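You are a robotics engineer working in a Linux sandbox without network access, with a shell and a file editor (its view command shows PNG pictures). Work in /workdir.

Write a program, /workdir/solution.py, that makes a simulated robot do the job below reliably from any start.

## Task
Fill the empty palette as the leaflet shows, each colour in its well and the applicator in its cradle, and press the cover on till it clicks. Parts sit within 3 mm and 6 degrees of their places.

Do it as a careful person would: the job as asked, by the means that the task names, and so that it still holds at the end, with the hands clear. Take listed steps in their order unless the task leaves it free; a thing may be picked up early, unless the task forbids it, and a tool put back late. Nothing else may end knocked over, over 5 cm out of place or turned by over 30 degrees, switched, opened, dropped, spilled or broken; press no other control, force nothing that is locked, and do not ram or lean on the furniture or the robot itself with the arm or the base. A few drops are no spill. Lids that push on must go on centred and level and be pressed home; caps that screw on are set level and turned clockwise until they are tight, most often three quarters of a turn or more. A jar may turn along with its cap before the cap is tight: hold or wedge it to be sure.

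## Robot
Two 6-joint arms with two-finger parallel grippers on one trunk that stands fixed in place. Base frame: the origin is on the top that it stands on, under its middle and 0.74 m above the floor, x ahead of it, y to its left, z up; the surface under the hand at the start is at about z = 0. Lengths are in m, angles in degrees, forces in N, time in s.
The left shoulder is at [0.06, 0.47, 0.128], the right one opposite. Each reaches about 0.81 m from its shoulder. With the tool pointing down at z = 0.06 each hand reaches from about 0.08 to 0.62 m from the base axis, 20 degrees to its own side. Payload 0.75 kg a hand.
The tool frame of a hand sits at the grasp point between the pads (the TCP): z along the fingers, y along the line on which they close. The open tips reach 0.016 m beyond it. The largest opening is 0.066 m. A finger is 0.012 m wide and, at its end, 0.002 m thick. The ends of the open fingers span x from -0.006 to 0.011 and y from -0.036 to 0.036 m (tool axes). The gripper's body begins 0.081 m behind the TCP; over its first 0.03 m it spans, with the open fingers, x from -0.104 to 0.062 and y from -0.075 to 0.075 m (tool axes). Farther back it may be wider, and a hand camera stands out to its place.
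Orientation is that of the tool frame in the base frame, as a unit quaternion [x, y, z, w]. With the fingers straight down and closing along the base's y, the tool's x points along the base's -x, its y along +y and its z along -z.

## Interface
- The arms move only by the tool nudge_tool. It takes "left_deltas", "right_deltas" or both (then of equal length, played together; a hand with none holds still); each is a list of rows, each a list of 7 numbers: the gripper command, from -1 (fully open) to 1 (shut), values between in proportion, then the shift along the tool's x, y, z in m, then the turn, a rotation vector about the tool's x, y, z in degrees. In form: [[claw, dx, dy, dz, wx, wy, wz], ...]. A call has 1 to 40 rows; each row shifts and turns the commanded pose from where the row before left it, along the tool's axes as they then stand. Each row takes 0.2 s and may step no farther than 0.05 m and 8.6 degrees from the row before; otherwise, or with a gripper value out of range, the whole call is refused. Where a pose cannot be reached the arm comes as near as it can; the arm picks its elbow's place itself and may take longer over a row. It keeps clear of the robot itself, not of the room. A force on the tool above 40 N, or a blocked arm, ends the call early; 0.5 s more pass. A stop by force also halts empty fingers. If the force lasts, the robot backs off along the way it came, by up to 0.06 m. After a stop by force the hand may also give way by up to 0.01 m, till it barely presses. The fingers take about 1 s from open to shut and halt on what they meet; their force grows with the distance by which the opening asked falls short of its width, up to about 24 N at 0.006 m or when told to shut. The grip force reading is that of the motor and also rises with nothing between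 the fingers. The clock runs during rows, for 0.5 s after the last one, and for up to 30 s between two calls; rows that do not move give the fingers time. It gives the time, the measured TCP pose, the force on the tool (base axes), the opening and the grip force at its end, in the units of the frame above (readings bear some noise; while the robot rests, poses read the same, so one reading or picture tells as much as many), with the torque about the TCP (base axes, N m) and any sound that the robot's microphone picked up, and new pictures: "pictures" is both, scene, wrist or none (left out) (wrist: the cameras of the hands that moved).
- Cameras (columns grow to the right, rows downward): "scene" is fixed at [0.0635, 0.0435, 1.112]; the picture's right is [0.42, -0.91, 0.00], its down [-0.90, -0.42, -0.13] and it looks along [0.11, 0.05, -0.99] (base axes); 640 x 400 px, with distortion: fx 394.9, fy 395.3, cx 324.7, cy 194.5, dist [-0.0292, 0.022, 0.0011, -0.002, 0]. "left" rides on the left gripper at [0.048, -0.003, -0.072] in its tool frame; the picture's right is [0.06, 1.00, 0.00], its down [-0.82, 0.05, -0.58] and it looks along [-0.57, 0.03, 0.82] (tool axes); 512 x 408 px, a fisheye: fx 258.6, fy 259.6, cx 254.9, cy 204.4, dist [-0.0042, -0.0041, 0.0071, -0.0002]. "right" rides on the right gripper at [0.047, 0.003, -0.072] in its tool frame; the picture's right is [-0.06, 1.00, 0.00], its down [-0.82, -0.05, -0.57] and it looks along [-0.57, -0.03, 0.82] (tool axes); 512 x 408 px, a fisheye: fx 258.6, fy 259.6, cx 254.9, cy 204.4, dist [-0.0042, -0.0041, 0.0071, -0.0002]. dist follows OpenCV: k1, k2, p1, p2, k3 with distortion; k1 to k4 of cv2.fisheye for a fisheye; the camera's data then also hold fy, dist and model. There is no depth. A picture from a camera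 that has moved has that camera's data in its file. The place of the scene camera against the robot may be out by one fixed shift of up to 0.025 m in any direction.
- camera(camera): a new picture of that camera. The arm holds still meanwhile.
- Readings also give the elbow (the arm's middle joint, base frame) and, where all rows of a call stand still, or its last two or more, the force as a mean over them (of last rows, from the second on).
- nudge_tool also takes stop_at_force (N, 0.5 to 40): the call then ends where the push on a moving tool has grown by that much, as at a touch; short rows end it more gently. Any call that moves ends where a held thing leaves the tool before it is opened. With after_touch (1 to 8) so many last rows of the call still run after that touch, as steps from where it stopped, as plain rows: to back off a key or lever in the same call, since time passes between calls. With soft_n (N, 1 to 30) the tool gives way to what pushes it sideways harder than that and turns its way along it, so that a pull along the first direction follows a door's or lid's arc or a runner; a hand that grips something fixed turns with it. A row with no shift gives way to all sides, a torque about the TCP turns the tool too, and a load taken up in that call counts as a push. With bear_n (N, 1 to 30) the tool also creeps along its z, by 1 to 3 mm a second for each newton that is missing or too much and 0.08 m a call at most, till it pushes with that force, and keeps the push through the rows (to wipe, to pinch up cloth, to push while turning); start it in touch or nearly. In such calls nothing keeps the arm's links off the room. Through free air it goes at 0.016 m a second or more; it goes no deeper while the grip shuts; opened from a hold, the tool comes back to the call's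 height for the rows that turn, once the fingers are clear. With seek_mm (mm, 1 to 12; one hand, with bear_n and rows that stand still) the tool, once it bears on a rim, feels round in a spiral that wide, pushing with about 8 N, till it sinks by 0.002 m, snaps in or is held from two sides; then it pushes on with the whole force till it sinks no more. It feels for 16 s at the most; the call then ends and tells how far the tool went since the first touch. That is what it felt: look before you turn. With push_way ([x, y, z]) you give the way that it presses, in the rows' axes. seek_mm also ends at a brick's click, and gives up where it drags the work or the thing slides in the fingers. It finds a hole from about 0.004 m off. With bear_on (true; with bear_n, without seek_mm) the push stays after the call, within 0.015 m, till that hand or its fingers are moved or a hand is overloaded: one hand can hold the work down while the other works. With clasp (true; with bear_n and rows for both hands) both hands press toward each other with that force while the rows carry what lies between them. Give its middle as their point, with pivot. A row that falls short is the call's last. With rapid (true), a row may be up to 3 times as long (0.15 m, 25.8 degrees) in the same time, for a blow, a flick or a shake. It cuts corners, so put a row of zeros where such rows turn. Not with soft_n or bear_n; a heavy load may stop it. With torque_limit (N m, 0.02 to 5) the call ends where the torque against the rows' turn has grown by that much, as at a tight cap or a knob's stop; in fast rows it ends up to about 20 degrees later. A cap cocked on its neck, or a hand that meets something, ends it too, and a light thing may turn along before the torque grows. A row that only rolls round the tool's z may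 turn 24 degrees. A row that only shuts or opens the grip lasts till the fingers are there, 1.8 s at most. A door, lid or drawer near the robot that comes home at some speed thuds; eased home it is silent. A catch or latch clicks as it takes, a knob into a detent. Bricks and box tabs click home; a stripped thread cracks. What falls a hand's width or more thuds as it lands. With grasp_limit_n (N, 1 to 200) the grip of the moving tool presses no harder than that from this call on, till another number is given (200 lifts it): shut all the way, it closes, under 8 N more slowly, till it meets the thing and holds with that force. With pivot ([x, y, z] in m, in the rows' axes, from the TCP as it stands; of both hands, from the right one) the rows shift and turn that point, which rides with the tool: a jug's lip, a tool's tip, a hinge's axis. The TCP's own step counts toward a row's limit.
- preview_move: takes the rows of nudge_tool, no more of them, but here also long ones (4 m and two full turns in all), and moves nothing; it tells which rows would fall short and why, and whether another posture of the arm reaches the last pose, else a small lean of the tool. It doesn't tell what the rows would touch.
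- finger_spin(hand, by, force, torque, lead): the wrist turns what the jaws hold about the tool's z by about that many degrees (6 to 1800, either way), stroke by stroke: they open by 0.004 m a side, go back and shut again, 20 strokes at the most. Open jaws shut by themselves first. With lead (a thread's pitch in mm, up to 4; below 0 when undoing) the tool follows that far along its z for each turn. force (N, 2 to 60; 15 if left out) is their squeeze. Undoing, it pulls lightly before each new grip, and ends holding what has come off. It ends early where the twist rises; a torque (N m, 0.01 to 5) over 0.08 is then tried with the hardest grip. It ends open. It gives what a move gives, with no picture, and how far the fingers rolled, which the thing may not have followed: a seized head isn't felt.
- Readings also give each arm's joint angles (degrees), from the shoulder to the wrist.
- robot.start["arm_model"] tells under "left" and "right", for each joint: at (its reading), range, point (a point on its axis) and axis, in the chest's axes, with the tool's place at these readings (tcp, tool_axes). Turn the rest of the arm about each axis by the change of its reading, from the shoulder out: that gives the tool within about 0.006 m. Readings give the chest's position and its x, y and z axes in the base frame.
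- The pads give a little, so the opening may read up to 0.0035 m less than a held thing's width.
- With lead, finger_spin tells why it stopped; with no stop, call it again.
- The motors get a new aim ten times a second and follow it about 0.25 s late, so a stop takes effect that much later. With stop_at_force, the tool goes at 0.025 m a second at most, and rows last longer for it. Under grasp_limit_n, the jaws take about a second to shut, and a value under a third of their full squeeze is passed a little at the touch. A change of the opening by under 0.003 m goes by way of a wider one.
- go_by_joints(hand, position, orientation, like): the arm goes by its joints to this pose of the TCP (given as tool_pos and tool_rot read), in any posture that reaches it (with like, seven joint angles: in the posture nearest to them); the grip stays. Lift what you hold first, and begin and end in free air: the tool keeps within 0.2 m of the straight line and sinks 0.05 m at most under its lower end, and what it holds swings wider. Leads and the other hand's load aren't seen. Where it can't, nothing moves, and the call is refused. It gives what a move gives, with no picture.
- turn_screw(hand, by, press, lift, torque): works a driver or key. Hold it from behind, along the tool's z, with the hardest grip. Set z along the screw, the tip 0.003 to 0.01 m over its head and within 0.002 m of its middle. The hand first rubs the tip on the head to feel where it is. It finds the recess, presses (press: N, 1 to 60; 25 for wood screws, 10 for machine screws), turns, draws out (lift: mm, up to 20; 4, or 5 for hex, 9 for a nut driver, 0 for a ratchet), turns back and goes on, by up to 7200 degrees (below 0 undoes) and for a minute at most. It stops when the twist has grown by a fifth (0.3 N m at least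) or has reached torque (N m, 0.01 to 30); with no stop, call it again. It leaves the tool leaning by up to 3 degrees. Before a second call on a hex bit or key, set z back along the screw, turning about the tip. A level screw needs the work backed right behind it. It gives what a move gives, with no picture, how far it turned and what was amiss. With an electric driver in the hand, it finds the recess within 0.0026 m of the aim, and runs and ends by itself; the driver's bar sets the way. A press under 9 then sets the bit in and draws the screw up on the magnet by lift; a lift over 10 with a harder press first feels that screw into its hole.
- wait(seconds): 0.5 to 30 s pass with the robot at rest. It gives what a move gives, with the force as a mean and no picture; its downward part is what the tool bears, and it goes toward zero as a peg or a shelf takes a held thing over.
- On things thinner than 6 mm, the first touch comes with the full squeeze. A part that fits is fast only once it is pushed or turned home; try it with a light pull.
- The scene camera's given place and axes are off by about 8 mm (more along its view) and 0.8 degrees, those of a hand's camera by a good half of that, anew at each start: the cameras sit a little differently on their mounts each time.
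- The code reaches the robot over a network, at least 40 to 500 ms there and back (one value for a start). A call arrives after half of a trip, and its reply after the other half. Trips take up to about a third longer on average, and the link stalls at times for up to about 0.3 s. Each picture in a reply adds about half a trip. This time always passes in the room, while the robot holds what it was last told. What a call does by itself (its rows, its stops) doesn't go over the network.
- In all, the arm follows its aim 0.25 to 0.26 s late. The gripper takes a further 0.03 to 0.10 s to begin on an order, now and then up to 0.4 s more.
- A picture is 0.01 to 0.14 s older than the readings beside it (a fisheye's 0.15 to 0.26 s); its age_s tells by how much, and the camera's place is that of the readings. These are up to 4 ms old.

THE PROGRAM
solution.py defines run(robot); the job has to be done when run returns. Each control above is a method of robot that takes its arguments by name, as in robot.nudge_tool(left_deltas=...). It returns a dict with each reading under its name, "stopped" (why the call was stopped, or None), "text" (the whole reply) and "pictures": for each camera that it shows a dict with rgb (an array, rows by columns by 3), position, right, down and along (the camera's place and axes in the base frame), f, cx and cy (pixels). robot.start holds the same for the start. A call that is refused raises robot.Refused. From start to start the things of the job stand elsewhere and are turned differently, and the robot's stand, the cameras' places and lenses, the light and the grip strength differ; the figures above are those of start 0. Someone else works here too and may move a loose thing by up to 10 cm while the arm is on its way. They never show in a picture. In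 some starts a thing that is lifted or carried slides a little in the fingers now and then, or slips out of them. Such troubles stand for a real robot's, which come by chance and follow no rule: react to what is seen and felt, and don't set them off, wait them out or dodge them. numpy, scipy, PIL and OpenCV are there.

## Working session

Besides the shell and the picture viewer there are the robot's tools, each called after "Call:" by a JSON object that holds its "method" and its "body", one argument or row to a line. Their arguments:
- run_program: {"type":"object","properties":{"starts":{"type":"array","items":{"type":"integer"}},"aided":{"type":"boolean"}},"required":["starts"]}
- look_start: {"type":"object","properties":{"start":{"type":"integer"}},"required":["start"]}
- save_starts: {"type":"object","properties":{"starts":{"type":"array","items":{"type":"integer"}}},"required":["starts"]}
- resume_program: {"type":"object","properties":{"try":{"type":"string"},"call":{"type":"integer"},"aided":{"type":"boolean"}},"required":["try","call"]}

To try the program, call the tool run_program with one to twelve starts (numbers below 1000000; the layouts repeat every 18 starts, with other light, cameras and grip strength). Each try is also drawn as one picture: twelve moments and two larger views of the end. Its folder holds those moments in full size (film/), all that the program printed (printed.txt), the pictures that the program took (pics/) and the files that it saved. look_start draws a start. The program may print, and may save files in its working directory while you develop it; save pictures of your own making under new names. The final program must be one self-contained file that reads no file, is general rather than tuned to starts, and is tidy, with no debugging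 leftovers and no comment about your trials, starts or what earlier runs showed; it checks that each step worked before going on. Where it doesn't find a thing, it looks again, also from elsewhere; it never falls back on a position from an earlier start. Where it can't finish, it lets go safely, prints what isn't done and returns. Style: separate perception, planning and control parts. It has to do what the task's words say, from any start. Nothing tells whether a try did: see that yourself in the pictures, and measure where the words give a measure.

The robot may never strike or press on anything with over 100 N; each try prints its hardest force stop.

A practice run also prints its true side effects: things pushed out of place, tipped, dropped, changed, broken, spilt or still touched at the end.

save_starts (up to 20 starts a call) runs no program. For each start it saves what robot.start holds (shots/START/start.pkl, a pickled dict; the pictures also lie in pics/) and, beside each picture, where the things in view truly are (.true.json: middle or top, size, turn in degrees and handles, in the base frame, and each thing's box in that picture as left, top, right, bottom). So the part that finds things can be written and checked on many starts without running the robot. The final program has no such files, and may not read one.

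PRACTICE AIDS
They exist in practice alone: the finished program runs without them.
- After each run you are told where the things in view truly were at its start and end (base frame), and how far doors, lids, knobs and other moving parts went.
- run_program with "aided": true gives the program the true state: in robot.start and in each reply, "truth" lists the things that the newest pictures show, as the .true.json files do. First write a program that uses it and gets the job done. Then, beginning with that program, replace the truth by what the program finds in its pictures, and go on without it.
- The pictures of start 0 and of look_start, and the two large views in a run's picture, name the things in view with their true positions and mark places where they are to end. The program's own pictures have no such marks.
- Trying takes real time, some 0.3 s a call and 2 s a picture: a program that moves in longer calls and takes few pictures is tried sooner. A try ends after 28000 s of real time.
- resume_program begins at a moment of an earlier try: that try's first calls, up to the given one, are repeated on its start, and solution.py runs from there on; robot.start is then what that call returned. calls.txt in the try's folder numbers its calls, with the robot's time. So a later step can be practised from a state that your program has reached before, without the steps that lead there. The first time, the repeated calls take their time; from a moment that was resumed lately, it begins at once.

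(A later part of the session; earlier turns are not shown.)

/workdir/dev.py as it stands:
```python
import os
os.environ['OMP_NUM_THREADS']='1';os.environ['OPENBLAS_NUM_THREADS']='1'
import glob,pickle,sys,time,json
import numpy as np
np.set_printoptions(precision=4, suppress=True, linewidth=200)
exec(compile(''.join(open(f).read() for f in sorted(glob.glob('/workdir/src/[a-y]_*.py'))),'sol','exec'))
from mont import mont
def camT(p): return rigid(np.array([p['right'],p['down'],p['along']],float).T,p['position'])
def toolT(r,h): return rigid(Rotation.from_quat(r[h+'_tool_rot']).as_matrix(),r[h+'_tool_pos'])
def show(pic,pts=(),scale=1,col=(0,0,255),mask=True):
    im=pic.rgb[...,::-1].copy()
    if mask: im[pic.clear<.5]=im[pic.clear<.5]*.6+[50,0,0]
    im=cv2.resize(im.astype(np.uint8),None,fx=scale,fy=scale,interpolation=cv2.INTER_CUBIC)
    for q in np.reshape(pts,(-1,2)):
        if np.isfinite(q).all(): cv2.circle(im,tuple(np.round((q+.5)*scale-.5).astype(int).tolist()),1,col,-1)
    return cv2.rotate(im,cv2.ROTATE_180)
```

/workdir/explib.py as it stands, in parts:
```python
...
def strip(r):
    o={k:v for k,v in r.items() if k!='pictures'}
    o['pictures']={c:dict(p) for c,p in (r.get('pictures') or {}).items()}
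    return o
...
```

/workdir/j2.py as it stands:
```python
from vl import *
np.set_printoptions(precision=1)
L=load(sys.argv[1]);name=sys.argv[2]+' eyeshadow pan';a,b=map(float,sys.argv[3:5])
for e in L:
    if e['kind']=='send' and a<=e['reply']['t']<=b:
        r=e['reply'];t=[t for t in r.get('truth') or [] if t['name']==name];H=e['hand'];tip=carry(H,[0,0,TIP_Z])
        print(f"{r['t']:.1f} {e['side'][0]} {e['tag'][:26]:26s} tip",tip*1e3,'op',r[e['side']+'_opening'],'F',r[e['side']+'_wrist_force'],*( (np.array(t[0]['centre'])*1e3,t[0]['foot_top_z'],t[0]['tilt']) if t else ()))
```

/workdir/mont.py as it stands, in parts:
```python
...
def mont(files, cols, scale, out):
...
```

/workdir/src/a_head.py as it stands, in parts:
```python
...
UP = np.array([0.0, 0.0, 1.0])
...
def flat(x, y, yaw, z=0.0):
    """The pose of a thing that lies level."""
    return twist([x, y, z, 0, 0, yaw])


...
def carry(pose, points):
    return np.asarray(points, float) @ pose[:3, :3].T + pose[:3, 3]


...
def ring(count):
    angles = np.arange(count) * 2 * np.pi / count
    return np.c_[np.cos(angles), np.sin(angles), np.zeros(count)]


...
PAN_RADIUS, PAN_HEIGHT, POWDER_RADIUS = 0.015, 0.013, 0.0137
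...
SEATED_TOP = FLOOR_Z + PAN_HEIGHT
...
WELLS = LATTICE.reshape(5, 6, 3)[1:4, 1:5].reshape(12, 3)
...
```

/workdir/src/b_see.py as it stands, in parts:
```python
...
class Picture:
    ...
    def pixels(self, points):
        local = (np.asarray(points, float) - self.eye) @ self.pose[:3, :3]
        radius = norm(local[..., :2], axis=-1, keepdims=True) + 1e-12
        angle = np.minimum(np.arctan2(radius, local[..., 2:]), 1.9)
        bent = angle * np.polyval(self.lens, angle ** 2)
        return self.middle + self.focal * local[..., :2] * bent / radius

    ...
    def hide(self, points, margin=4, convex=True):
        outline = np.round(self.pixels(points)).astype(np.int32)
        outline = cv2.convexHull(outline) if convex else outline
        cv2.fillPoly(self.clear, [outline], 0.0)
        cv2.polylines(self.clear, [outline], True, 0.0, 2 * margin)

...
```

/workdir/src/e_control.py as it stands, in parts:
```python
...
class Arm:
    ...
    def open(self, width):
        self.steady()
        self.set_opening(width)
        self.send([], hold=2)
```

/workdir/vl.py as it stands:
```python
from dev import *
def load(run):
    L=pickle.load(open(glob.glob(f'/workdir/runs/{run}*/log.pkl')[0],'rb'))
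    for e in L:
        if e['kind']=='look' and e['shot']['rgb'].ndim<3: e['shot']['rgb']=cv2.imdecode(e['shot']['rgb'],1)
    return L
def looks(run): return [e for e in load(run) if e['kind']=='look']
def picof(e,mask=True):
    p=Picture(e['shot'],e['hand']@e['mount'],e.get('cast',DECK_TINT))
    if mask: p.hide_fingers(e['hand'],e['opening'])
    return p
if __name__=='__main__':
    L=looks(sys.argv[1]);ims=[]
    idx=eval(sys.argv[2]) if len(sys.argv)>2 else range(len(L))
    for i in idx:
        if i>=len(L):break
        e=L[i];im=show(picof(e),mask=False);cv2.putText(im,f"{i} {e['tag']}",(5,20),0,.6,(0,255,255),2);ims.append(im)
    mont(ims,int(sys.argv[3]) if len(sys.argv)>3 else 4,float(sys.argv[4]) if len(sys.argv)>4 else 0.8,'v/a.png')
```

Call:
{"method": "run_program", "body": {
  "starts": [2,3,4],
  "aided": true
}}

```text
start 2: the program ran to its end; ended at 940 s after 335 calls; force stops 0; side effects: none; picture: runs/015_start2/film.png
truly, at the start (base frame, m): empty palette middle [0.362, -0.086, 0.009], turned 6.0 degrees; cream eyeshadow pan middle [0.266, 0.23, 0.011], turned 89.0 degrees; yellow eyeshadow pan middle [0.612, 0.246, 0.007], turned -126.0 degrees; orange eyeshadow pan middle [0.437, 0.177, 0.011], turned 76.0 degrees; red eyeshadow pan middle [0.541, 0.27, 0.007], turned -70.0 degrees; pink eyeshadow pan middle [0.482, 0.37, 0.007], turned 66.0 degrees; purple eyeshadow pan middle [0.379, 0.092, 0.011], turned 96.0 degrees; blue eyeshadow pan middle [0.179, 0.131, 0.007], turned -97.0 degrees; teal eyeshadow pan middle [0.162, 0.075, 0.007], turned -82.0 degrees; green eyeshadow pan middle [0.24, 0.367, 0.007], turned 11.0 degrees; brown eyeshadow pan middle [0.159, 0.235, 0.007], turned 75.0 degrees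; grey eyeshadow pan middle [0.105, 0.197, 0.007], turned 103.0 degrees; black eyeshadow pan middle [0.248, 0.147, 0.011], turned 115.0 degrees; double-ended applicator middle [0.149, -0.23, 0.005], turned 172.0 degrees; clear palette cover middle [0.377, -0.351, 0.024], turned -88.0 degrees; gold eyeshadow pan middle [0.376, 0.283, 0.011], turned 90.0 degrees
truly, at the end (base frame, m): empty palette middle [0.362, -0.086, 0.009], turned 6.0 degrees; cream eyeshadow pan middle [0.288, -0.04, 0.014], turned -174.0 degrees; yellow eyeshadow pan middle [0.334, -0.035, 0.014], turned -165.0 degrees; orange eyeshadow pan middle [0.379, -0.03, 0.014], turned 21.0 degrees; red eyeshadow pan middle [0.425, -0.026, 0.014], turned -124.0 degrees; pink eyeshadow pan middle [0.293, -0.081, 0.014], turned 145.0 degrees; purple eyeshadow pan middle [0.338, -0.078, 0.014], turned 102.0 degrees; blue eyeshadow pan middle [0.384, -0.073, 0.014], turned 74.0 degrees; teal eyeshadow pan middle [0.43, -0.068, 0.014], turned -96.0 degrees; green eyeshadow pan middle [0.296, -0.123, 0.014], turned 136.0 degrees; brown eyeshadow pan middle [0.342, -0.118, 0.014], turned -129.0 degrees; grey eyeshadow pan middle [0.388, -0.114, 0.014], turned -178.0 degrees; black eyeshadow pan middle [0.203, -0.039, 0.007], turned 131.0 degrees; double-ended applicator middle [0.149, -0.23, 0.005], turned 172.0 degrees; clear palette cover middle [0.377, -0.351, 0.024], turned -88.0 degrees; palette cover tray middle [0.349, -0.352, 0.005], turned -88.0 degrees
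  
[788s #102] the black pan at [181.1  38.9  13. ] right t-20 d-8.5 turn0 spin105 c2.8 
    tri dz 0.6 slopes 0.75 0.10
    grasp err [ 0.3 -0.2  0. ] crept [-0.8  0.   0.1] opening 0.0277
    held [ 1.7 -0.1  9.6] d 0.5      #105 no palette
 true [-1.2  1.3 17.4] tilt 20
Setback: the palette is not where it was

[815s #106] the black pan at [ 345.9 -102.7  116.6] right t-20 d-8.5 turn0 spin105 c0.8 held
    held [ 1.5 -0.1  9.6] d 0.1      #107 no palette
 true [-1.4  1.6 17.7] tilt 21
Setback: the palette is not where it was

[823s #108] the black pan at [ 347.7 -102.9  119.1] right t-20 d-8.5 turn0 spin105 c0.7 held
    held [ 1.4 -0.1  9.6] d 0.1      #109 no palette
 true [-0.9  2.5 17.8] tilt 21
Setback: the palette is not where it was
    held [ 1.4 -0.   9.5] d 0.1  
[842s #111] the black pan at [199.4 -38.3  13. ] right t-20 d-8.5 turn75 spin30 c1.0 
    tri dz 0.1 slopes 0.68 0.10
    grasp err [-0.5  0.4 -0.2] crept [ 0.2 -0.6 -0.4] opening 0.0282
    held [ 2.2 -0.2  9.5] d 0.7      #114 no palette
 true [ 0.8  2.3 16.2] tilt 21
Setback: the palette is not where it was

[863s #115] the black pan at [ 345.3 -104.1  116.7] right t-20 d-8.5 turn75 spin30 c0.7 held
    held [ 2.1 -0.2  9.5] d 0.1      #116 no palette
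 true [ 0.5  2.  16.3] tilt 21
Setback: the palette is not where it was

[870s #117] the black pan at [ 345.2 -104.1  118. ] right t-20 d-8.5 turn75 spin30 c0.7 held
    held [ 2.  -0.2  9.4] d 0.1      #118 no palette
 true [ 0.8  2.1 16.6] tilt 21
Setback: the palette is not where it was
    held [ 1.9 -0.1  9.4] d 0.1  
[889s #120] the black pan at [201.8 -40.3  13. ] right t-20 d-8.5 turn75 spin30 c1.0 
    tri dz -0.2 slopes 0.66 0.12
    grasp err [ 0.5 -0.8  1.1] crept [-0.5 -1.5  1.1] opening 0.028
    held [ 1.4 -0.1  9.5] d 0.2      #123 no palette
 true [ 0.5  1.7 15.5] tilt 21
Setback: the palette is not where it was

[910s #124] the black pan at [ 346.2 -102.1  116.7] right t-20 d-8.5 turn75 spin30 c0.7 held
    held [ 1.3 -0.1  9.4] d 0.1      #125 no palette
 true [-0.1  2.  16.1] tilt 21
Setback: the palette is not where it was

[917s #126] the black pan at [ 346.7 -102.2  118.1] right t-20 d-8.5 turn75 spin30 c0.7 held
    held [ 1.2 -0.1  9.4] d 0.1      #127 no palette
 true [ 0.1  2.3 15.3] tilt 21
Setback: the palette is not where it was
Giving up (the palette is not where it was). Not done: the black pan, the applicator, the cover.
    held [ 1.1 -0.1  9.4] d 0.1  END t 939.8 cpu 42.610910715 looks 129 sends 324

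start 3: the program ran to its end; ended at 1161 s after 358 calls; force stops 0; side effects: none; picture: runs/015_start3/film.png
truly, at the start (base frame, m): empty palette middle [0.345, -0.068, 0.009], turned -90.0 degrees; cream eyeshadow pan middle [0.267, 0.298, 0.011], turned 88.0 degrees; yellow eyeshadow pan middle [0.439, 0.23, 0.011], turned -68.0 degrees; orange eyeshadow pan middle [0.158, 0.247, 0.007], turned 131.0 degrees; red eyeshadow pan middle [0.35, 0.408, 0.007], turned -142.0 degrees; pink eyeshadow pan middle [0.158, 0.156, 0.007], turned -120.0 degrees; purple eyeshadow pan middle [0.225, -0.104, 0.007], turned 83.0 degrees; blue eyeshadow pan middle [0.204, -0.161, 0.007], turned -109.0 degrees; teal eyeshadow pan middle [0.396, 0.171, 0.011], turned 107.0 degrees; green eyeshadow pan middle [0.473, -0.069, 0.007], turned 102.0 degrees; brown eyeshadow pan middle [0.28, 0.227, 0.011], turned 75.0 degrees; grey eyeshadow pan middle [0.174, 0.08, 0.007], turned -136.0 degrees; black eyeshadow pan middle [0.565, 0.157, 0.007], turned -79.0 degrees; double-ended applicator middle [0.181, -0.034, 0.005], turned -96.0 degrees; clear palette cover middle [0.333, -0.357, 0.024], turned -98.0 degrees; white eyeshadow pan middle [0.317, 0.163, 0.011], turned 90.0 degrees
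truly, at the end (base frame, m): empty palette middle [0.345, -0.068, 0.009], turned -90.0 degrees; cream eyeshadow pan middle [0.401, -0.001, 0.016], turned -3.0 degrees; yellow eyeshadow pan middle [0.398, -0.045, 0.014], turned 53.0 degrees; orange eyeshadow pan middle [0.399, -0.093, 0.016], turned -64.0 degrees; red eyeshadow pan middle [0.398, -0.138, 0.014], turned -142.0 degrees; pink eyeshadow pan middle [0.357, 0.0, 0.014], turned 150.0 degrees; purple eyeshadow pan middle [0.356, -0.045, 0.014], turned 114.0 degrees; blue eyeshadow pan middle [0.356, -0.091, 0.014], turned -170.0 degrees; teal eyeshadow pan middle [0.356, -0.138, 0.014], turned 64.0 degrees; green eyeshadow pan middle [0.311, 0.003, 0.022], turned 135.0 degrees; brown eyeshadow pan middle [0.28, 0.227, 0.011], turned 75.0 degrees; grey eyeshadow pan middle [0.174, 0.08, 0.007], turned -136.0 degrees; black eyeshadow pan middle [0.565, 0.157, 0.007], turned -79.0 degrees; double-ended applicator middle [0.181, -0.034, 0.005], turned -96.0 degrees; clear palette cover middle [0.333, -0.357, 0.024], turned -98.0 degrees; palette cover tray middle [0.305, -0.353, 0.005], turned -98.0 degrees
7] [0.007, 0.02] tilt 0
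    seated #82 (array([ 0.2, -0.4,  0.1,  0. ,  0.7,  0. ]), '0.18') TRUE [1.  0.7] [0.007, 0.02] tilt 0
    seated #83 (array([ 0.2, -0.4,  0.1, -2.7, -0.2, -0. ]), '0.34') TRUE [1.  0.7] [0.007, 0.02] tilt 0

[585s #83] the green pan at [472.5 -68.1  13. ] right t-20 d-8.5 turn255 spin165 c1.6 
    tri dz 0.5 slopes 0.56 0.07
    grasp err [-1.5 -1.4 -2.4] crept [2.3 1.3 0.3] opening 0.0276
    held [-1.4  0.  11.3] d 0.8      #86 no palette
 true [-3.3  0.2 19.3] tilt 21
Setback: the palette is not where it was

[614s #87] the green pan at [332.5 -84.2 115.5] right t-20 d-8.5 turn255 spin165 c0.6 held
Setback: the right arm was stopped: stopped in row 12 (right hand): the held thing left the tool; the commanded pose is now the measured one

[620s #87] the green pan at [315.5 -19.2  24. ] right t-20 d-8.5 turn165 spin135 c3.9 
    pal [ 1.   1.6  0.2  0.2 -0.3  0. ] post [ 0.5  0.8 -0. ]
    pal [-1.8  1.2  1.   0.3 -0.2  0.4] post [-0.8  0.4  0.2]
    pal [ 1.8 -1.  -1.4 -0.1  0.6 -0.1] post [ 1.8 -0.8 -0. ]
survey 707.7 pal [343.7 -67.4 -89.9] pans 5 ['green'] trays 2 [True, True, True]
Setback: the green pan is not where it was
survey 780.2 pal [342.5 -66.9 -89.8] pans 6 ['green'] trays 2 [True, True, True]
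Setback: the green pan is not found
    pal [-0.6 -1.5  0.9 -0.1  0.3  0. ] post [ 0.  -0.4  0. ]
    pal [-1.3  1.7  1.2  0.2  0.2  0.1] post [-0.2  0.4 -0. ]
survey 853.5 pal [342.8 -66.8 -89.9] pans 6 ['green'] trays 2 [True, True, True]
Setback: the green pan is not found
    pal [-1.2 -1.8  1.7 -0.4  0.4 -0.2] post [-0.1 -0.1 -0.1]
    pal [-0.9  1.5  1.2  0.5 -0.1 -0.2] post [-0.1  0.1 -0.1]
survey 926.2 pal [342.5 -67.  -89.9] pans 5 ['green'] trays 2 [True, True, True]
Setback: the green pan is not found
    pal [-1.  -1.1  1.9 -0.   0.8  0.4] post [ 0.1 -0.2  0.1]
    pal [-0.9  1.1  0.5  0.1 -0.2  0.3] post [-0.3  0.3  0.1]
survey 999.4 pal [342.5 -66.9 -89.9] pans 6 ['green'] trays 2 [True, True, True]
Setback: the green pan is not found
survey 1075.2 pal [342.8 -67.  -89.9] pans 6 ['green'] trays 2 [True, True, True]
Setback: the green pan is not found
    pal [-0.9 -1.7  1.6 -0.4  0.4 -0.2] post [-0.  -0.1 -0. ]
survey 1147.2 pal [342.6 -67.3 -89.9] pans 5 ['green'] trays 2 [True, True, True]
Setback: the green pan is not found
Giving up (the green pan is not found). Not done: the green pan, the brown pan, the grey pan, the black pan, the applicator, the cover.
END t 1161.3 cpu 136.369367407 looks 205 sends 354

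start 4: the program ran to its end; ended at 819 s after 301 calls; force stops 0; side effects: none; picture: runs/015_start4/film.png
truly, at the start (base frame, m): empty palette middle [0.247, -0.021, 0.009], turned -85.0 degrees; cream eyeshadow pan middle [0.187, 0.221, 0.007], turned -110.0 degrees; yellow eyeshadow pan middle [0.461, 0.065, 0.007], turned 89.0 degrees; orange eyeshadow pan middle [0.209, 0.428, 0.007], turned 3.0 degrees; red eyeshadow pan middle [0.536, 0.258, 0.007], turned -15.0 degrees; pink eyeshadow pan middle [0.39, 0.076, 0.007], turned 117.0 degrees; purple eyeshadow pan middle [0.124, 0.209, 0.007], turned -77.0 degrees; blue eyeshadow pan middle [0.443, 0.276, 0.011], turned 165.0 degrees; teal eyeshadow pan middle [0.348, 0.413, 0.007], turned -43.0 degrees; green eyeshadow pan middle [0.401, -0.103, 0.007], turned -175.0 degrees; brown eyeshadow pan middle [0.16, 0.141, 0.007], turned -94.0 degrees; grey eyeshadow pan middle [0.378, 0.47, 0.007], turned -100.0 degrees; black eyeshadow pan middle [0.056, 0.177, 0.007], turned 180.0 degrees; double-ended applicator middle [0.248, -0.272, 0.009], turned -90.0 degrees; clear palette cover middle [0.373, -0.272, 0.024], turned -90.0 degrees; gold eyeshadow pan middle [0.376, 0.333, 0.011], turned 90.0 degrees
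truly, at the end (base frame, m): empty palette middle [0.247, -0.021, 0.009], turned -85.0 degrees; cream eyeshadow pan middle [0.294, 0.052, 0.014], turned -120.0 degrees; yellow eyeshadow pan middle [0.297, 0.007, 0.014], turned 137.0 degrees; orange eyeshadow pan middle [0.302, -0.038, 0.014], turned 84.0 degrees; red eyeshadow pan middle [0.306, -0.085, 0.014], turned -54.0 degrees; pink eyeshadow pan middle [0.252, 0.049, 0.014], turned 63.0 degrees; purple eyeshadow pan middle [0.255, 0.003, 0.014], turned -12.0 degrees; blue eyeshadow pan middle [0.26, -0.043, 0.014], turned -24.0 degrees; teal eyeshadow pan middle [0.263, -0.089, 0.014], turned 53.0 degrees; green eyeshadow pan middle [0.21, 0.045, 0.014], turned 160.0 degrees; brown eyeshadow pan middle [0.117, -0.038, 0.007], turned -49.0 degrees; grey eyeshadow pan middle [0.378, 0.47, 0.007], turned -100.0 degrees; black eyeshadow pan middle [0.056, 0.177, 0.007], turned 180.0 degrees; double-ended applicator middle [0.248, -0.272, 0.009], turned -90.0 degrees; clear palette cover middle [0.373, -0.272, 0.024], turned -90.0 degrees; gold eyeshadow pan middle [0.376, 0.333, 0.011], turned 90.0 degrees
s #99] the brown pan at [161.1 139.1  13. ] left t-20 d-8.5 turn300 spin120 c1.7 
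    tri dz 0.6 slopes 0.72 0.10
    grasp err [-0.1  0.6 -0.9] crept [-0.3 -0.1  0. ] opening 0.0277
    held [ 1.7  0.3 10.5] d 0.9      #102 no palette
 true [ 0.7 -0.8 17. ] tilt 20
Setback: the palette is not where it was

[700s #103] the brown pan at [239.3  -0.7 113.3] left t-20 d-8.5 turn300 spin120 c0.5 held
    held [ 1.6  0.4 10.5] d 0.1      #104 no palette
 true [ 0.7 -0.9 17.2] tilt 20
Setback: the palette is not where it was

[707s #105] the brown pan at [238.4  -1.5 112.3] left t-20 d-8.5 turn300 spin120 c0.6 held
    held [ 1.5  0.4 10.5] d 0.1      #106 no palette
 true [-0.5 -0.7 17.1] tilt 20
Setback: the palette is not where it was
    held [ 1.6  0.4 10.5] d 0.1  
[727s #108] the brown pan at [120.6 -40.4  13. ] left t-20 d-8.5 turn345 spin75 c1.2 
    tri dz 1.4 slopes 0.41 0.09
    grasp err [ 0.7  0.4 -0.9] crept [-0.2 -0.6  1.1] opening 0.0278
    held [ 0.6  0.3 11.2] d 0.6      #111 no palette
 true [-0.3 -0.9 18.7] tilt 19
Setback: the palette is not where it was

[745s #112] the brown pan at [239.4  -0.4 111.8] left t-20 d-8.5 turn345 spin75 c0.6 held
    held [ 0.5  0.5 11.2] d 0.2      #113 no palette
 true [-0.5 -0.4 18.3] tilt 20
Setback: the palette is not where it was

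[752s #114] the brown pan at [239.6  -0.9 113.7] left t-20 d-8.5 turn345 spin75 c0.8 held
    held [ 0.5  0.6 11.2] d 0.1      #115 no palette
 true [-1.  -0.1 17.5] tilt 19
Setback: the palette is not where it was
    held [ 0.3  0.5 11.1] d 0.2  
[771s #117] the brown pan at [119.4 -38.8  13. ] left t-20 d-8.5 turn345 spin75 c1.4 
    tri dz 1.0 slopes 0.42 0.09
    grasp err [-1.1  0.1 -0.1] crept [-0.2  0.6  0.1] opening 0.0278
    held [2.  0.3 9.9] d 1.1      #120 no palette
 true [ 1.5 -0.8 16. ] tilt 19
Setback: the palette is not where it was

[788s #121] the brown pan at [237.8   0.7 113.6] left t-20 d-8.5 turn345 spin75 c0.9 held
    held [1.9 0.3 9.9] d 0.1      #122 no palette
 true [ 1.  -1.1 15.7] tilt 19
Setback: the palette is not where it was

[796s #123] the brown pan at [238.5   1.5 112.9] left t-20 d-8.5 turn345 spin75 c1.0 held
    held [1.9 0.4 9.9] d 0.1      #124 no palette
 true [ 0.8 -0.6 16.8] tilt 20
Setback: the palette is not where it was
Giving up (the palette is not where it was). Not done: the brown pan, the grey pan, the black pan, the applicator, the cover.
    held [2.  0.2 9.9] d 0.2  END t 819.1 cpu 40.713217072999996 looks 126 sends 298
```

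```bash
cd /workdir; cat > k7.py <<'E'
import re,sys,glob
for f in sorted(glob.glob(f'/workdir/runs/{sys.argv[1]}*/printed.txt')):
    print('==',f)
    n=0
    for l in open(f):
        l=l.rstrip()
        if l.startswith('[') : print(l[:90])
        elif 'Setback' in l or 'no palette' in l: print('   ',l[-100:]); n+='Setback' in l
        elif 'seated' in l: print('   ',re.sub(r'array|[(),\']','',l).strip()[:130])
        if n>3: break
E
python k7.py 015 | cut -c1-140
```

```text
== /workdir/runs/015_start2/printed.txt
[86s #16] the cream pan at [266.3 229.5  17. ] left t-20 d-8.5 turn315 spin90 c2.1
    seated #21 [-0.2  0.3  0.1  1.4 -0.3  0. ] 0.18 TRUE [0.2 1.2] [0.007 0.02] tilt 0
    seated #22 [-0.1  0.1 -0.1  0.6 -0.3 -0. ] 0.07 TRUE [0.2 1.2] [0.007 0.02] tilt 0
    seated #23 [-0.1  0.1 -0.2  0.5 -0.  -0. ] 0.04 TRUE [0.2 1.2] [0.007 0.02] tilt 0
[136s #23] the yellow pan at [610.9 246.6  13. ] left t-20 d-8.5 turn135 spin315 c1.6
    seated #28 [-0.5 -0.1  0.5  2.3 -0.1  0. ] 0.49 TRUE [-0.5  1.5] [0.007 0.02] tilt 0
    seated #29 [-0.2  0.2 -0.   0.5  0.6  0. ] 0.11 TRUE [-0.5  1.5] [0.007 0.02] tilt 0
    seated #30 [-0.3  0.1 -0.1  0.1  0.9  0. ] 0.11 TRUE [-0.5  1.5] [0.007 0.02] tilt 0
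[197s #30] the orange pan at [436.7 176.9  17. ] left t-20 d-8.5 turn210 spin300 c1.5
    seated #35 [-0.3  0.3  0.4 -2.5  0.5 -0. ] 0.44 TRUE [-0.3  0.6] [0.007 0.02] tilt 0
    seated #36 [-0.2  0.   0.2  0.5  0.  -0. ] 0.16 TRUE [-0.3  0.6] [0.007 0.02] tilt 0
    seated #37 [-0.2  0.1  0.2  0.4 -1.  -0. ] 0.19 TRUE [-0.3  0.6] [0.007 0.02] tilt 0
[256s #37] the red pan at [540.3 270.2  13. ] left t-20 d-8.5 turn210 spin300 c1.9
    seated #42 [-0.1  0.1  0.2 -0.3 -0.1 -0. ] 0.12 TRUE [-0.1  0.8] [0.007 0.02] tilt 0
    seated #43 [-0.2  0.1  0.2  0.5  0.  -0. ] 0.15 TRUE [-0.1  0.8] [0.007 0.02] tilt 0
    seated #44 [-0.2  0.1  0.2  0.5 -0.3 -0. ] 0.16 TRUE [-0.1  0.8] [0.007 0.02] tilt 0
[312s #44] the pink pan at [482.  369.4  13. ] left t-20 d-8.5 turn0 spin75 c1.4
    seated #49 [ 0.1  0.2  0.2  1.9 -0.9  0. ] 0.31 TRUE [0.8 0.9] [0.007 0.02] tilt 0
    seated #50 [ 0.3 -0.3 -0.4  0.5 -0.9 -0. ] 0.17 TRUE [0.8 0.9] [0.007 0.02] tilt 0
    seated #51 [ 0.3 -0.4 -0.4  0.4 -0.8 -0. ] 0.19 TRUE [0.8 0.9] [0.007 0.02] tilt 0
[373s #51] the purple pan at [378.5  92.7  17. ] left t-20 d-8.5 turn90 spin0 c1.8
    seated #56 [-0.1 -0.3  0.5 -0.8  0.6  0. ] 0.34 TRUE [-0.   0.2] [0.007 0.02] tilt 0
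    seated #57 [-0.  -0.4  0.4 -0.  -0.3 -0. ] 0.23 TRUE [-0.   0.2] [0.007 0.02] tilt 0
    seated #58 [-0.  -0.5  0.5 -0.1 -0.5 -0. ] 0.27 TRUE [-0.   0.2] [0.007 0.02] tilt 0
[428s #58] the blue pan at [178.8 130.1  13. ] left t-20 d-8.5 turn300 spin165 c2.4
    seated #63 [-0.3  0.1  0.5  0.8 -0.9  0. ] 0.34 TRUE [1.2 0.2] [0.007 0.02] tilt 0
    seated #64 [-0.5  0.2  0.3 -0.3  0.5 -0. ] 0.23 TRUE [1.2 0.2] [0.007 0.02] tilt 0
    seated #65 [-0.5  0.2  0.3 -0.3  0.5 -0. ] 0.20 TRUE [1.2 0.2] [0.007 0.02] tilt 0
[484s #65] the teal pan at [162.1  73.8  13. ] right t-20 d-8.5 turn330 spin300 c2.3
    Setback: the teal pan is not in the fingers
[506s #67] the teal pan at [164.3  75.9  13. ] right t-20 d-8.5 turn285 spin345 c1.6
    Setback: the teal pan is not where it was
[510s #68] the teal pan at [131.1 165.7  13. ] right t-20 d-8.5 turn285 spin345 c3.0
    seated #73 [ 0.1  0.4  0.7  0.3 -0.1 -0. ] 0.35 TRUE [0.6 1.5] [0.007 0.02] tilt 0
    seated #74 [ 0.4  0.2  0.1 -1.9 -2.   0. ] 0.34 TRUE [0.6 1.5] [0.007 0.02] tilt 0
    seated #75 [ 0.4  0.2  0.1 -1.1 -2.7  0. ] 0.37 TRUE [0.6 1.5] [0.007 0.02] tilt 0
[562s #75] the green pan at [240.1 367.   13. ] left t-20 d-8.5 turn330 spin120 c3.9
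    seated #80 [ 0.5  0.1  0.5 -0.7 -0.8 -0. ] 0.35 TRUE [0.5 1.7] [0.007 0.02] tilt 0
    seated #81 [ 0.4 -0.1  0.3 -0.6 -0.3 -0. ] 0.21 TRUE [0.5 1.7] [0.007 0.02] tilt 0
    seated #82 [ 0.4 -0.   0.4 -0.6 -0.2 -0. ] 0.23 TRUE [0.5 1.7] [0.007 0.02] tilt 0
[617s #82] the brown pan at [159.5 235.5  13. ] left t-20 d-8.5 turn300 spin150 c4.1
    seated #87 [ 0.4 -0.4  0.4 -1.1 -0.3 -0. ] 0.30 TRUE [-0.2  2. ] [0.007 0.02] tilt 0
    seated #88 [ 0.4 -0.5  0.4 -0.6 -0.1 -0. ] 0.25 TRUE [-0.2  2. ] [0.007 0.02] tilt 0
    seated #89 [ 0.4 -0.5  0.4 -0.7 -0.3 -0. ] 0.26 TRUE [-0.2  2. ] [0.007 0.02] tilt 0
[676s #89] the grey pan at [104.9 196.2  13. ] left t0 d-8.5 turn285 spin0 c2.8 spot[120. 
[702s #92] the grey pan at [121.2  38.1  13. ] right t-20 d-8.5 turn15 spin75 c2.1
    seated #97 [ 0.  -1.   0.8 -1.4  3.2  0. ] 0.72 TRUE [-0.1  1.1] [0.007 0.02] tilt 0
    seated #98 [ 0.5 -0.8  0.1 -1.   2.5  0. ] 0.37 TRUE [-0.1  1.1] [0.007 0.02] tilt 0
    seated #99 [ 0.4 -0.8  0.1 -1.2  2.2  0. ] 0.36 TRUE [-0.1  1.1] [0.007 0.02] tilt 0
[756s #99] the black pan at [248.7 145.8  17. ] left t0 d-8.5 turn345 spin300 c4.3 spot[18
[788s #102] the black pan at [181.1  38.9  13. ] right t-20 d-8.5 turn0 spin105 c2.8
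        held [ 1.7 -0.1  9.6] d 0.5      #105 no palette
    Setback: the palette is not where it was
[815s #106] the black pan at [ 345.9 -102.7  116.6] right t-20 d-8.5 turn0 spin105 c0.8 he
        held [ 1.5 -0.1  9.6] d 0.1      #107 no palette
    Setback: the palette is not where it was
== /workdir/runs/015_start3/printed.txt
[83s #16] the cream pan at [264.6 297.9  17. ] left t-20 d-8.5 turn270 spin0 c2.2
    Setback: the cream pan is not where it was
[95s #18] the cream pan at [264.1 298.3  17. ] left t-20 d-8.5 turn270 spin0 c1.2
    seated #23 [ 2.   0.7  0.8 11.8 -3.5  0. ] 1.69 TRUE [1.  3.7] [0.006 0.027] tilt 12
    seated #24 [ 0.7  1.1  2.2 11.8 -3.9 -0. ] 2.36 TRUE [1.  3.7] [0.006 0.027] tilt 12
    seated #25 [ 0.6  1.1  2.2 12.4 -4.4 -0. ] 2.43 TRUE [1.  3.7] [0.006 0.027] tilt 12
[151s #25] the yellow pan at [436.  231.8  17. ] left t-20 d-8.5 turn330 spin210 c1.8
    seated #30 [ 0.6  0.3  0.2  0.5 -0.8  0. ] 0.27 TRUE [-1.   0.7] [0.007 0.02] tilt 0
        #31 no palette
    seated #32 [ 0.5  0.3  0.1  0.2 -0.5  0. ] 0.24 TRUE [-1.   0.7] [0.007 0.02] tilt 0
[209s #32] the orange pan at [155.2 246.8  13. ] left t-20 d-8.5 turn300 spin255 c4.4
    seated #37 [-1.4  0.1  1.1  9.2  6.  -0. ] 1.69 TRUE [2.  1.7] [0.006 0.025] tilt 9
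    seated #38 [ 0.1 -0.   2.4  8.   6.4 -0. ] 2.19 TRUE [2.  1.7] [0.006 0.025] tilt 9
    seated #39 [ 0.   0.   2.3  7.9  6.2 -0. ] 2.15 TRUE [2.  1.7] [0.006 0.025] tilt 9
[266s #39] the red pan at [345.7 408.4  13. ] left t0 d-8.5 turn345 spin300 c2.7 spot[120.
[295s #42] the red pan at [121.   39.5  13. ] right t-20 d-8.5 turn15 spin150 c2.0
    seated #47 [-0.4 -0.3  0.5 -1.   2.1  0. ] 0.48 TRUE [1.  0.7] [0.007 0.02] tilt 0
    seated #48 [ 0.  -0.  -0.  -0.5  0.3  0. ] 0.05 TRUE [1.  0.7] [0.007 0.02] tilt 0
    seated #49 [-0.  -0.1 -0.  -0.8  0.2  0. ] 0.08 TRUE [1.  0.7] [0.007 0.02] tilt 0
[342s #49] the pink pan at [155.4 154.6  13. ] left t-20 d-8.5 turn285 spin0 c2.0
        held [ 2.5 -0.2  9.5] d 0.0      #53 no palette
    Setback: the palette is not where it was
[372s #54] the pink pan at [314.3 -14.  115.5] left t-20 d-8.5 turn285 spin0 c0.6 held
    seated #57 [-0.2  0.4  0.2 -0.3  0.4 -0. ] 0.19 TRUE [1.  1.7] [0.007 0.02] tilt 0
    seated #58 [ 0.2  0.1 -0.3 -0.8  0.3 -0. ] 0.08 TRUE [1.  1.7] [0.007 0.02] tilt 0
    seated #59 [ 0.2  0.1 -0.2 -0.5 -0.2  0. ] 0.08 TRUE [1.  1.7] [0.007 0.02] tilt 0
[405s #59] the purple pan at [ 223.9 -104.6   13. ] left t-20 d-8.5 turn135 spin120 c1.7
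    seated #64 [ 0.1  0.5  0.1 -0.5  0.1  0. ] 0.19 TRUE [-0.   1.7] [0.007 0.02] tilt 0
    seated #65 [ 0.3  0.5  0.4 -0.2 -1.  -0. ] 0.30 TRUE [-0.   1.7] [0.007 0.02] tilt 0
    seated #66 [ 0.3  0.5  0.4 -0.4 -0.9 -0. ] 0.29 TRUE [-0.   1.7] [0.007 0.02] tilt 0
[458s #66] the blue pan at [ 203.1 -161.2   13. ] right t-20 d-8.5 turn60 spin30 c1.4
    seated #71 [-0.5 -0.3  0.4 -1.7  1.3 -0. ] 0.43 TRUE [-0.   0.7] [0.007 0.02] tilt 0
    seated #72 [-0.3  0.1 -0.1 -0.2  0.5 -0. ] 0.14 TRUE [-0.   0.7] [0.007 0.02] tilt 0
    seated #73 [-0.3  0.  -0.1 -1.3 -1.8 -0. ] 0.19 TRUE [-0.   0.7] [0.007 0.02] tilt 0
[506s #73] the teal pan at [394.5 172.2  17. ] left t0 d-8.5 turn315 spin330 c2.7 spot[140
[535s #76] the teal pan at [140.6  19.6  13. ] right t-20 d-8.5 turn15 spin75 c1.6
    seated #81 [-0.2 -0.5  0.6 -0.1  1.2  0. ] 0.42 TRUE [1.  0.7] [0.007 0.02] tilt 0
    seated #82 [ 0.2 -0.4  0.1  0.   0.7  0. ] 0.18 TRUE [1.  0.7] [0.007 0.02] tilt 0
    seated #83 [ 0.2 -0.4  0.1 -2.7 -0.2 -0. ] 0.34 TRUE [1.  0.7] [0.007 0.02] tilt 0
[585s #83] the green pan at [472.5 -68.1  13. ] right t-20 d-8.5 turn255 spin165 c1.6
        held [-1.4  0.  11.3] d 0.8      #86 no palette
    Setback: the palette is not where it was
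[614s #87] the green pan at [332.5 -84.2 115.5] right t-20 d-8.5 turn255 spin165 c0.6 held
    ped in row 12 (right hand): the held thing left the tool; the commanded pose is now the measured one
== /workdir/runs/015_start4/printed.txt
[83s #16] the cream pan at [188.4 220.5  13. ] left t-20 d-8.5 turn330 spin75 c1.6
    seated #21 [-0.3 -0.1  0.3 -0.1  0.7  0. ] 0.20 TRUE [0.4 0.9] [0.007 0.02] tilt 0
    seated #22 [-0.  -0.1 -0.1 -0.3 -0.   0. ] 0.06 TRUE [0.4 0.9] [0.007 0.02] tilt 0
    seated #23 [ 0.  -0.2 -0.   0.5 -0.2 -0. ] 0.08 TRUE [0.4 0.9] [0.007 0.02] tilt 0
[129s #23] the yellow pan at [461.6  64.5  13. ] left t-20 d-8.5 turn195 spin90 c1.2
    Setback: the fingers do not get down to the yellow pan
[143s #25] the yellow pan at [462.3  63.5  13. ] left t-20 d-8.5 turn150 spin135 c2.0
    seated #30 [-0.1  0.2  0.2  0.1 -0.5 -0. ] 0.16 TRUE [-0.5 -0. ] [0.007 0.02] tilt 0
    seated #31 [-0.2  0.2  0.1 -0.6 -1.6  0. ] 0.25 TRUE [-0.5 -0. ] [0.007 0.02] tilt 0
    seated #32 [-0.3  0.3  0.1 -1.1 -0.7  0. ] 0.16 TRUE [-0.5 -0. ] [0.007 0.02] tilt 0
[183s #32] the orange pan at [210.1 427.6  13. ] left t-20 d-8.5 turn345 spin285 c1.1
    Setback: the orange pan does not go in
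[218s #36] the orange pan at [304.2 -44.   51.5] left t-20 d-8.5 turn345 spin165 c0.6 held
    seated #39 [ 0.6  0.2  0.5 -0.4 -0.8 -0. ] 0.34 TRUE [-0.3  0.9] [0.007 0.02] tilt 0
    seated #40 [0.4 0.1 0.4 0.1 0.2 0. ] 0.21 TRUE [-0.3  0.9] [0.007 0.02] tilt 0
    seated #41 [ 0.4  0.   0.4 -0.1  0.4 -0. ] 0.22 TRUE [-0.3  0.9] [0.007 0.02] tilt 0
[265s #41] the red pan at [536.5 256.9  13. ] left t-20 d-8.5 turn75 spin105 c1.6
        held [1.4 0.  8.2] d 0.0      #44 no palette
    Setback: the palette is not where it was
[295s #45] the red pan at [240.2  -3.  116.8] left t-20 d-8.5 turn75 spin105 c0.9 held
        held [1.4 0.  8.2] d 0.0      #46 no palette
    Setback: the palette is not where it was
```

```bash
cd /workdir && cat > k8.py <<'E'
from vl import *
ims=[]
for run,n in [('015_start2',105),('015_start2',106),('015_start3',86),('015_start3',87),('015_start4',102),('015_start4',103)]:
    e=looks(run)[n];p=picof(e);pal=flat(*e['state'][:3])
    p.hide(carry(e['hand']@e['in_hand'], np.vstack([PAN_RADIUS * ring(16) + z * UP for z in (0, -.013)])),3)
    pts=p.pixels(carry(pal,np.vstack([WELLS[w]+ring(20)*POWDER_RADIUS+UP*(SEATED_TOP if e['filled'][w] else .009) for w in range(12)])))
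    im=show(p,pts);cv2.putText(im,f"{run} {n}",(5,20),0,.6,(0,255,255),2);ims.append(im)
mont(ims,3,1.15,'v/a.png')
E
python k8.py
```

```text
(no output)
```

View /workdir/v/a.png

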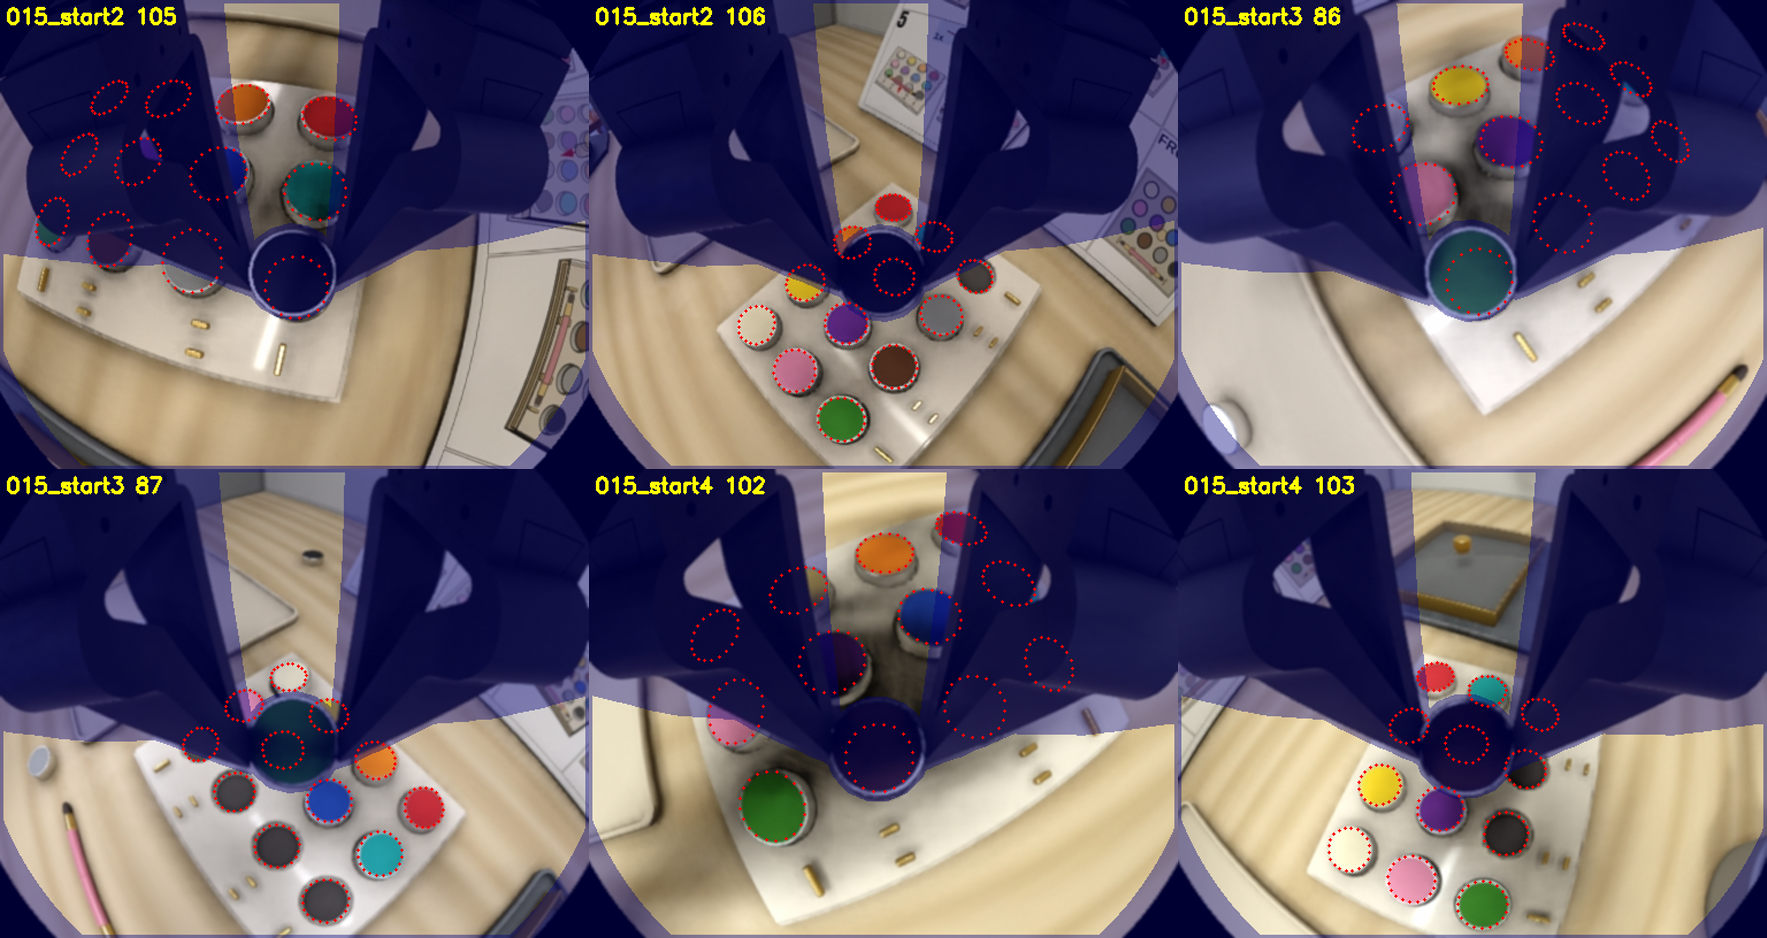

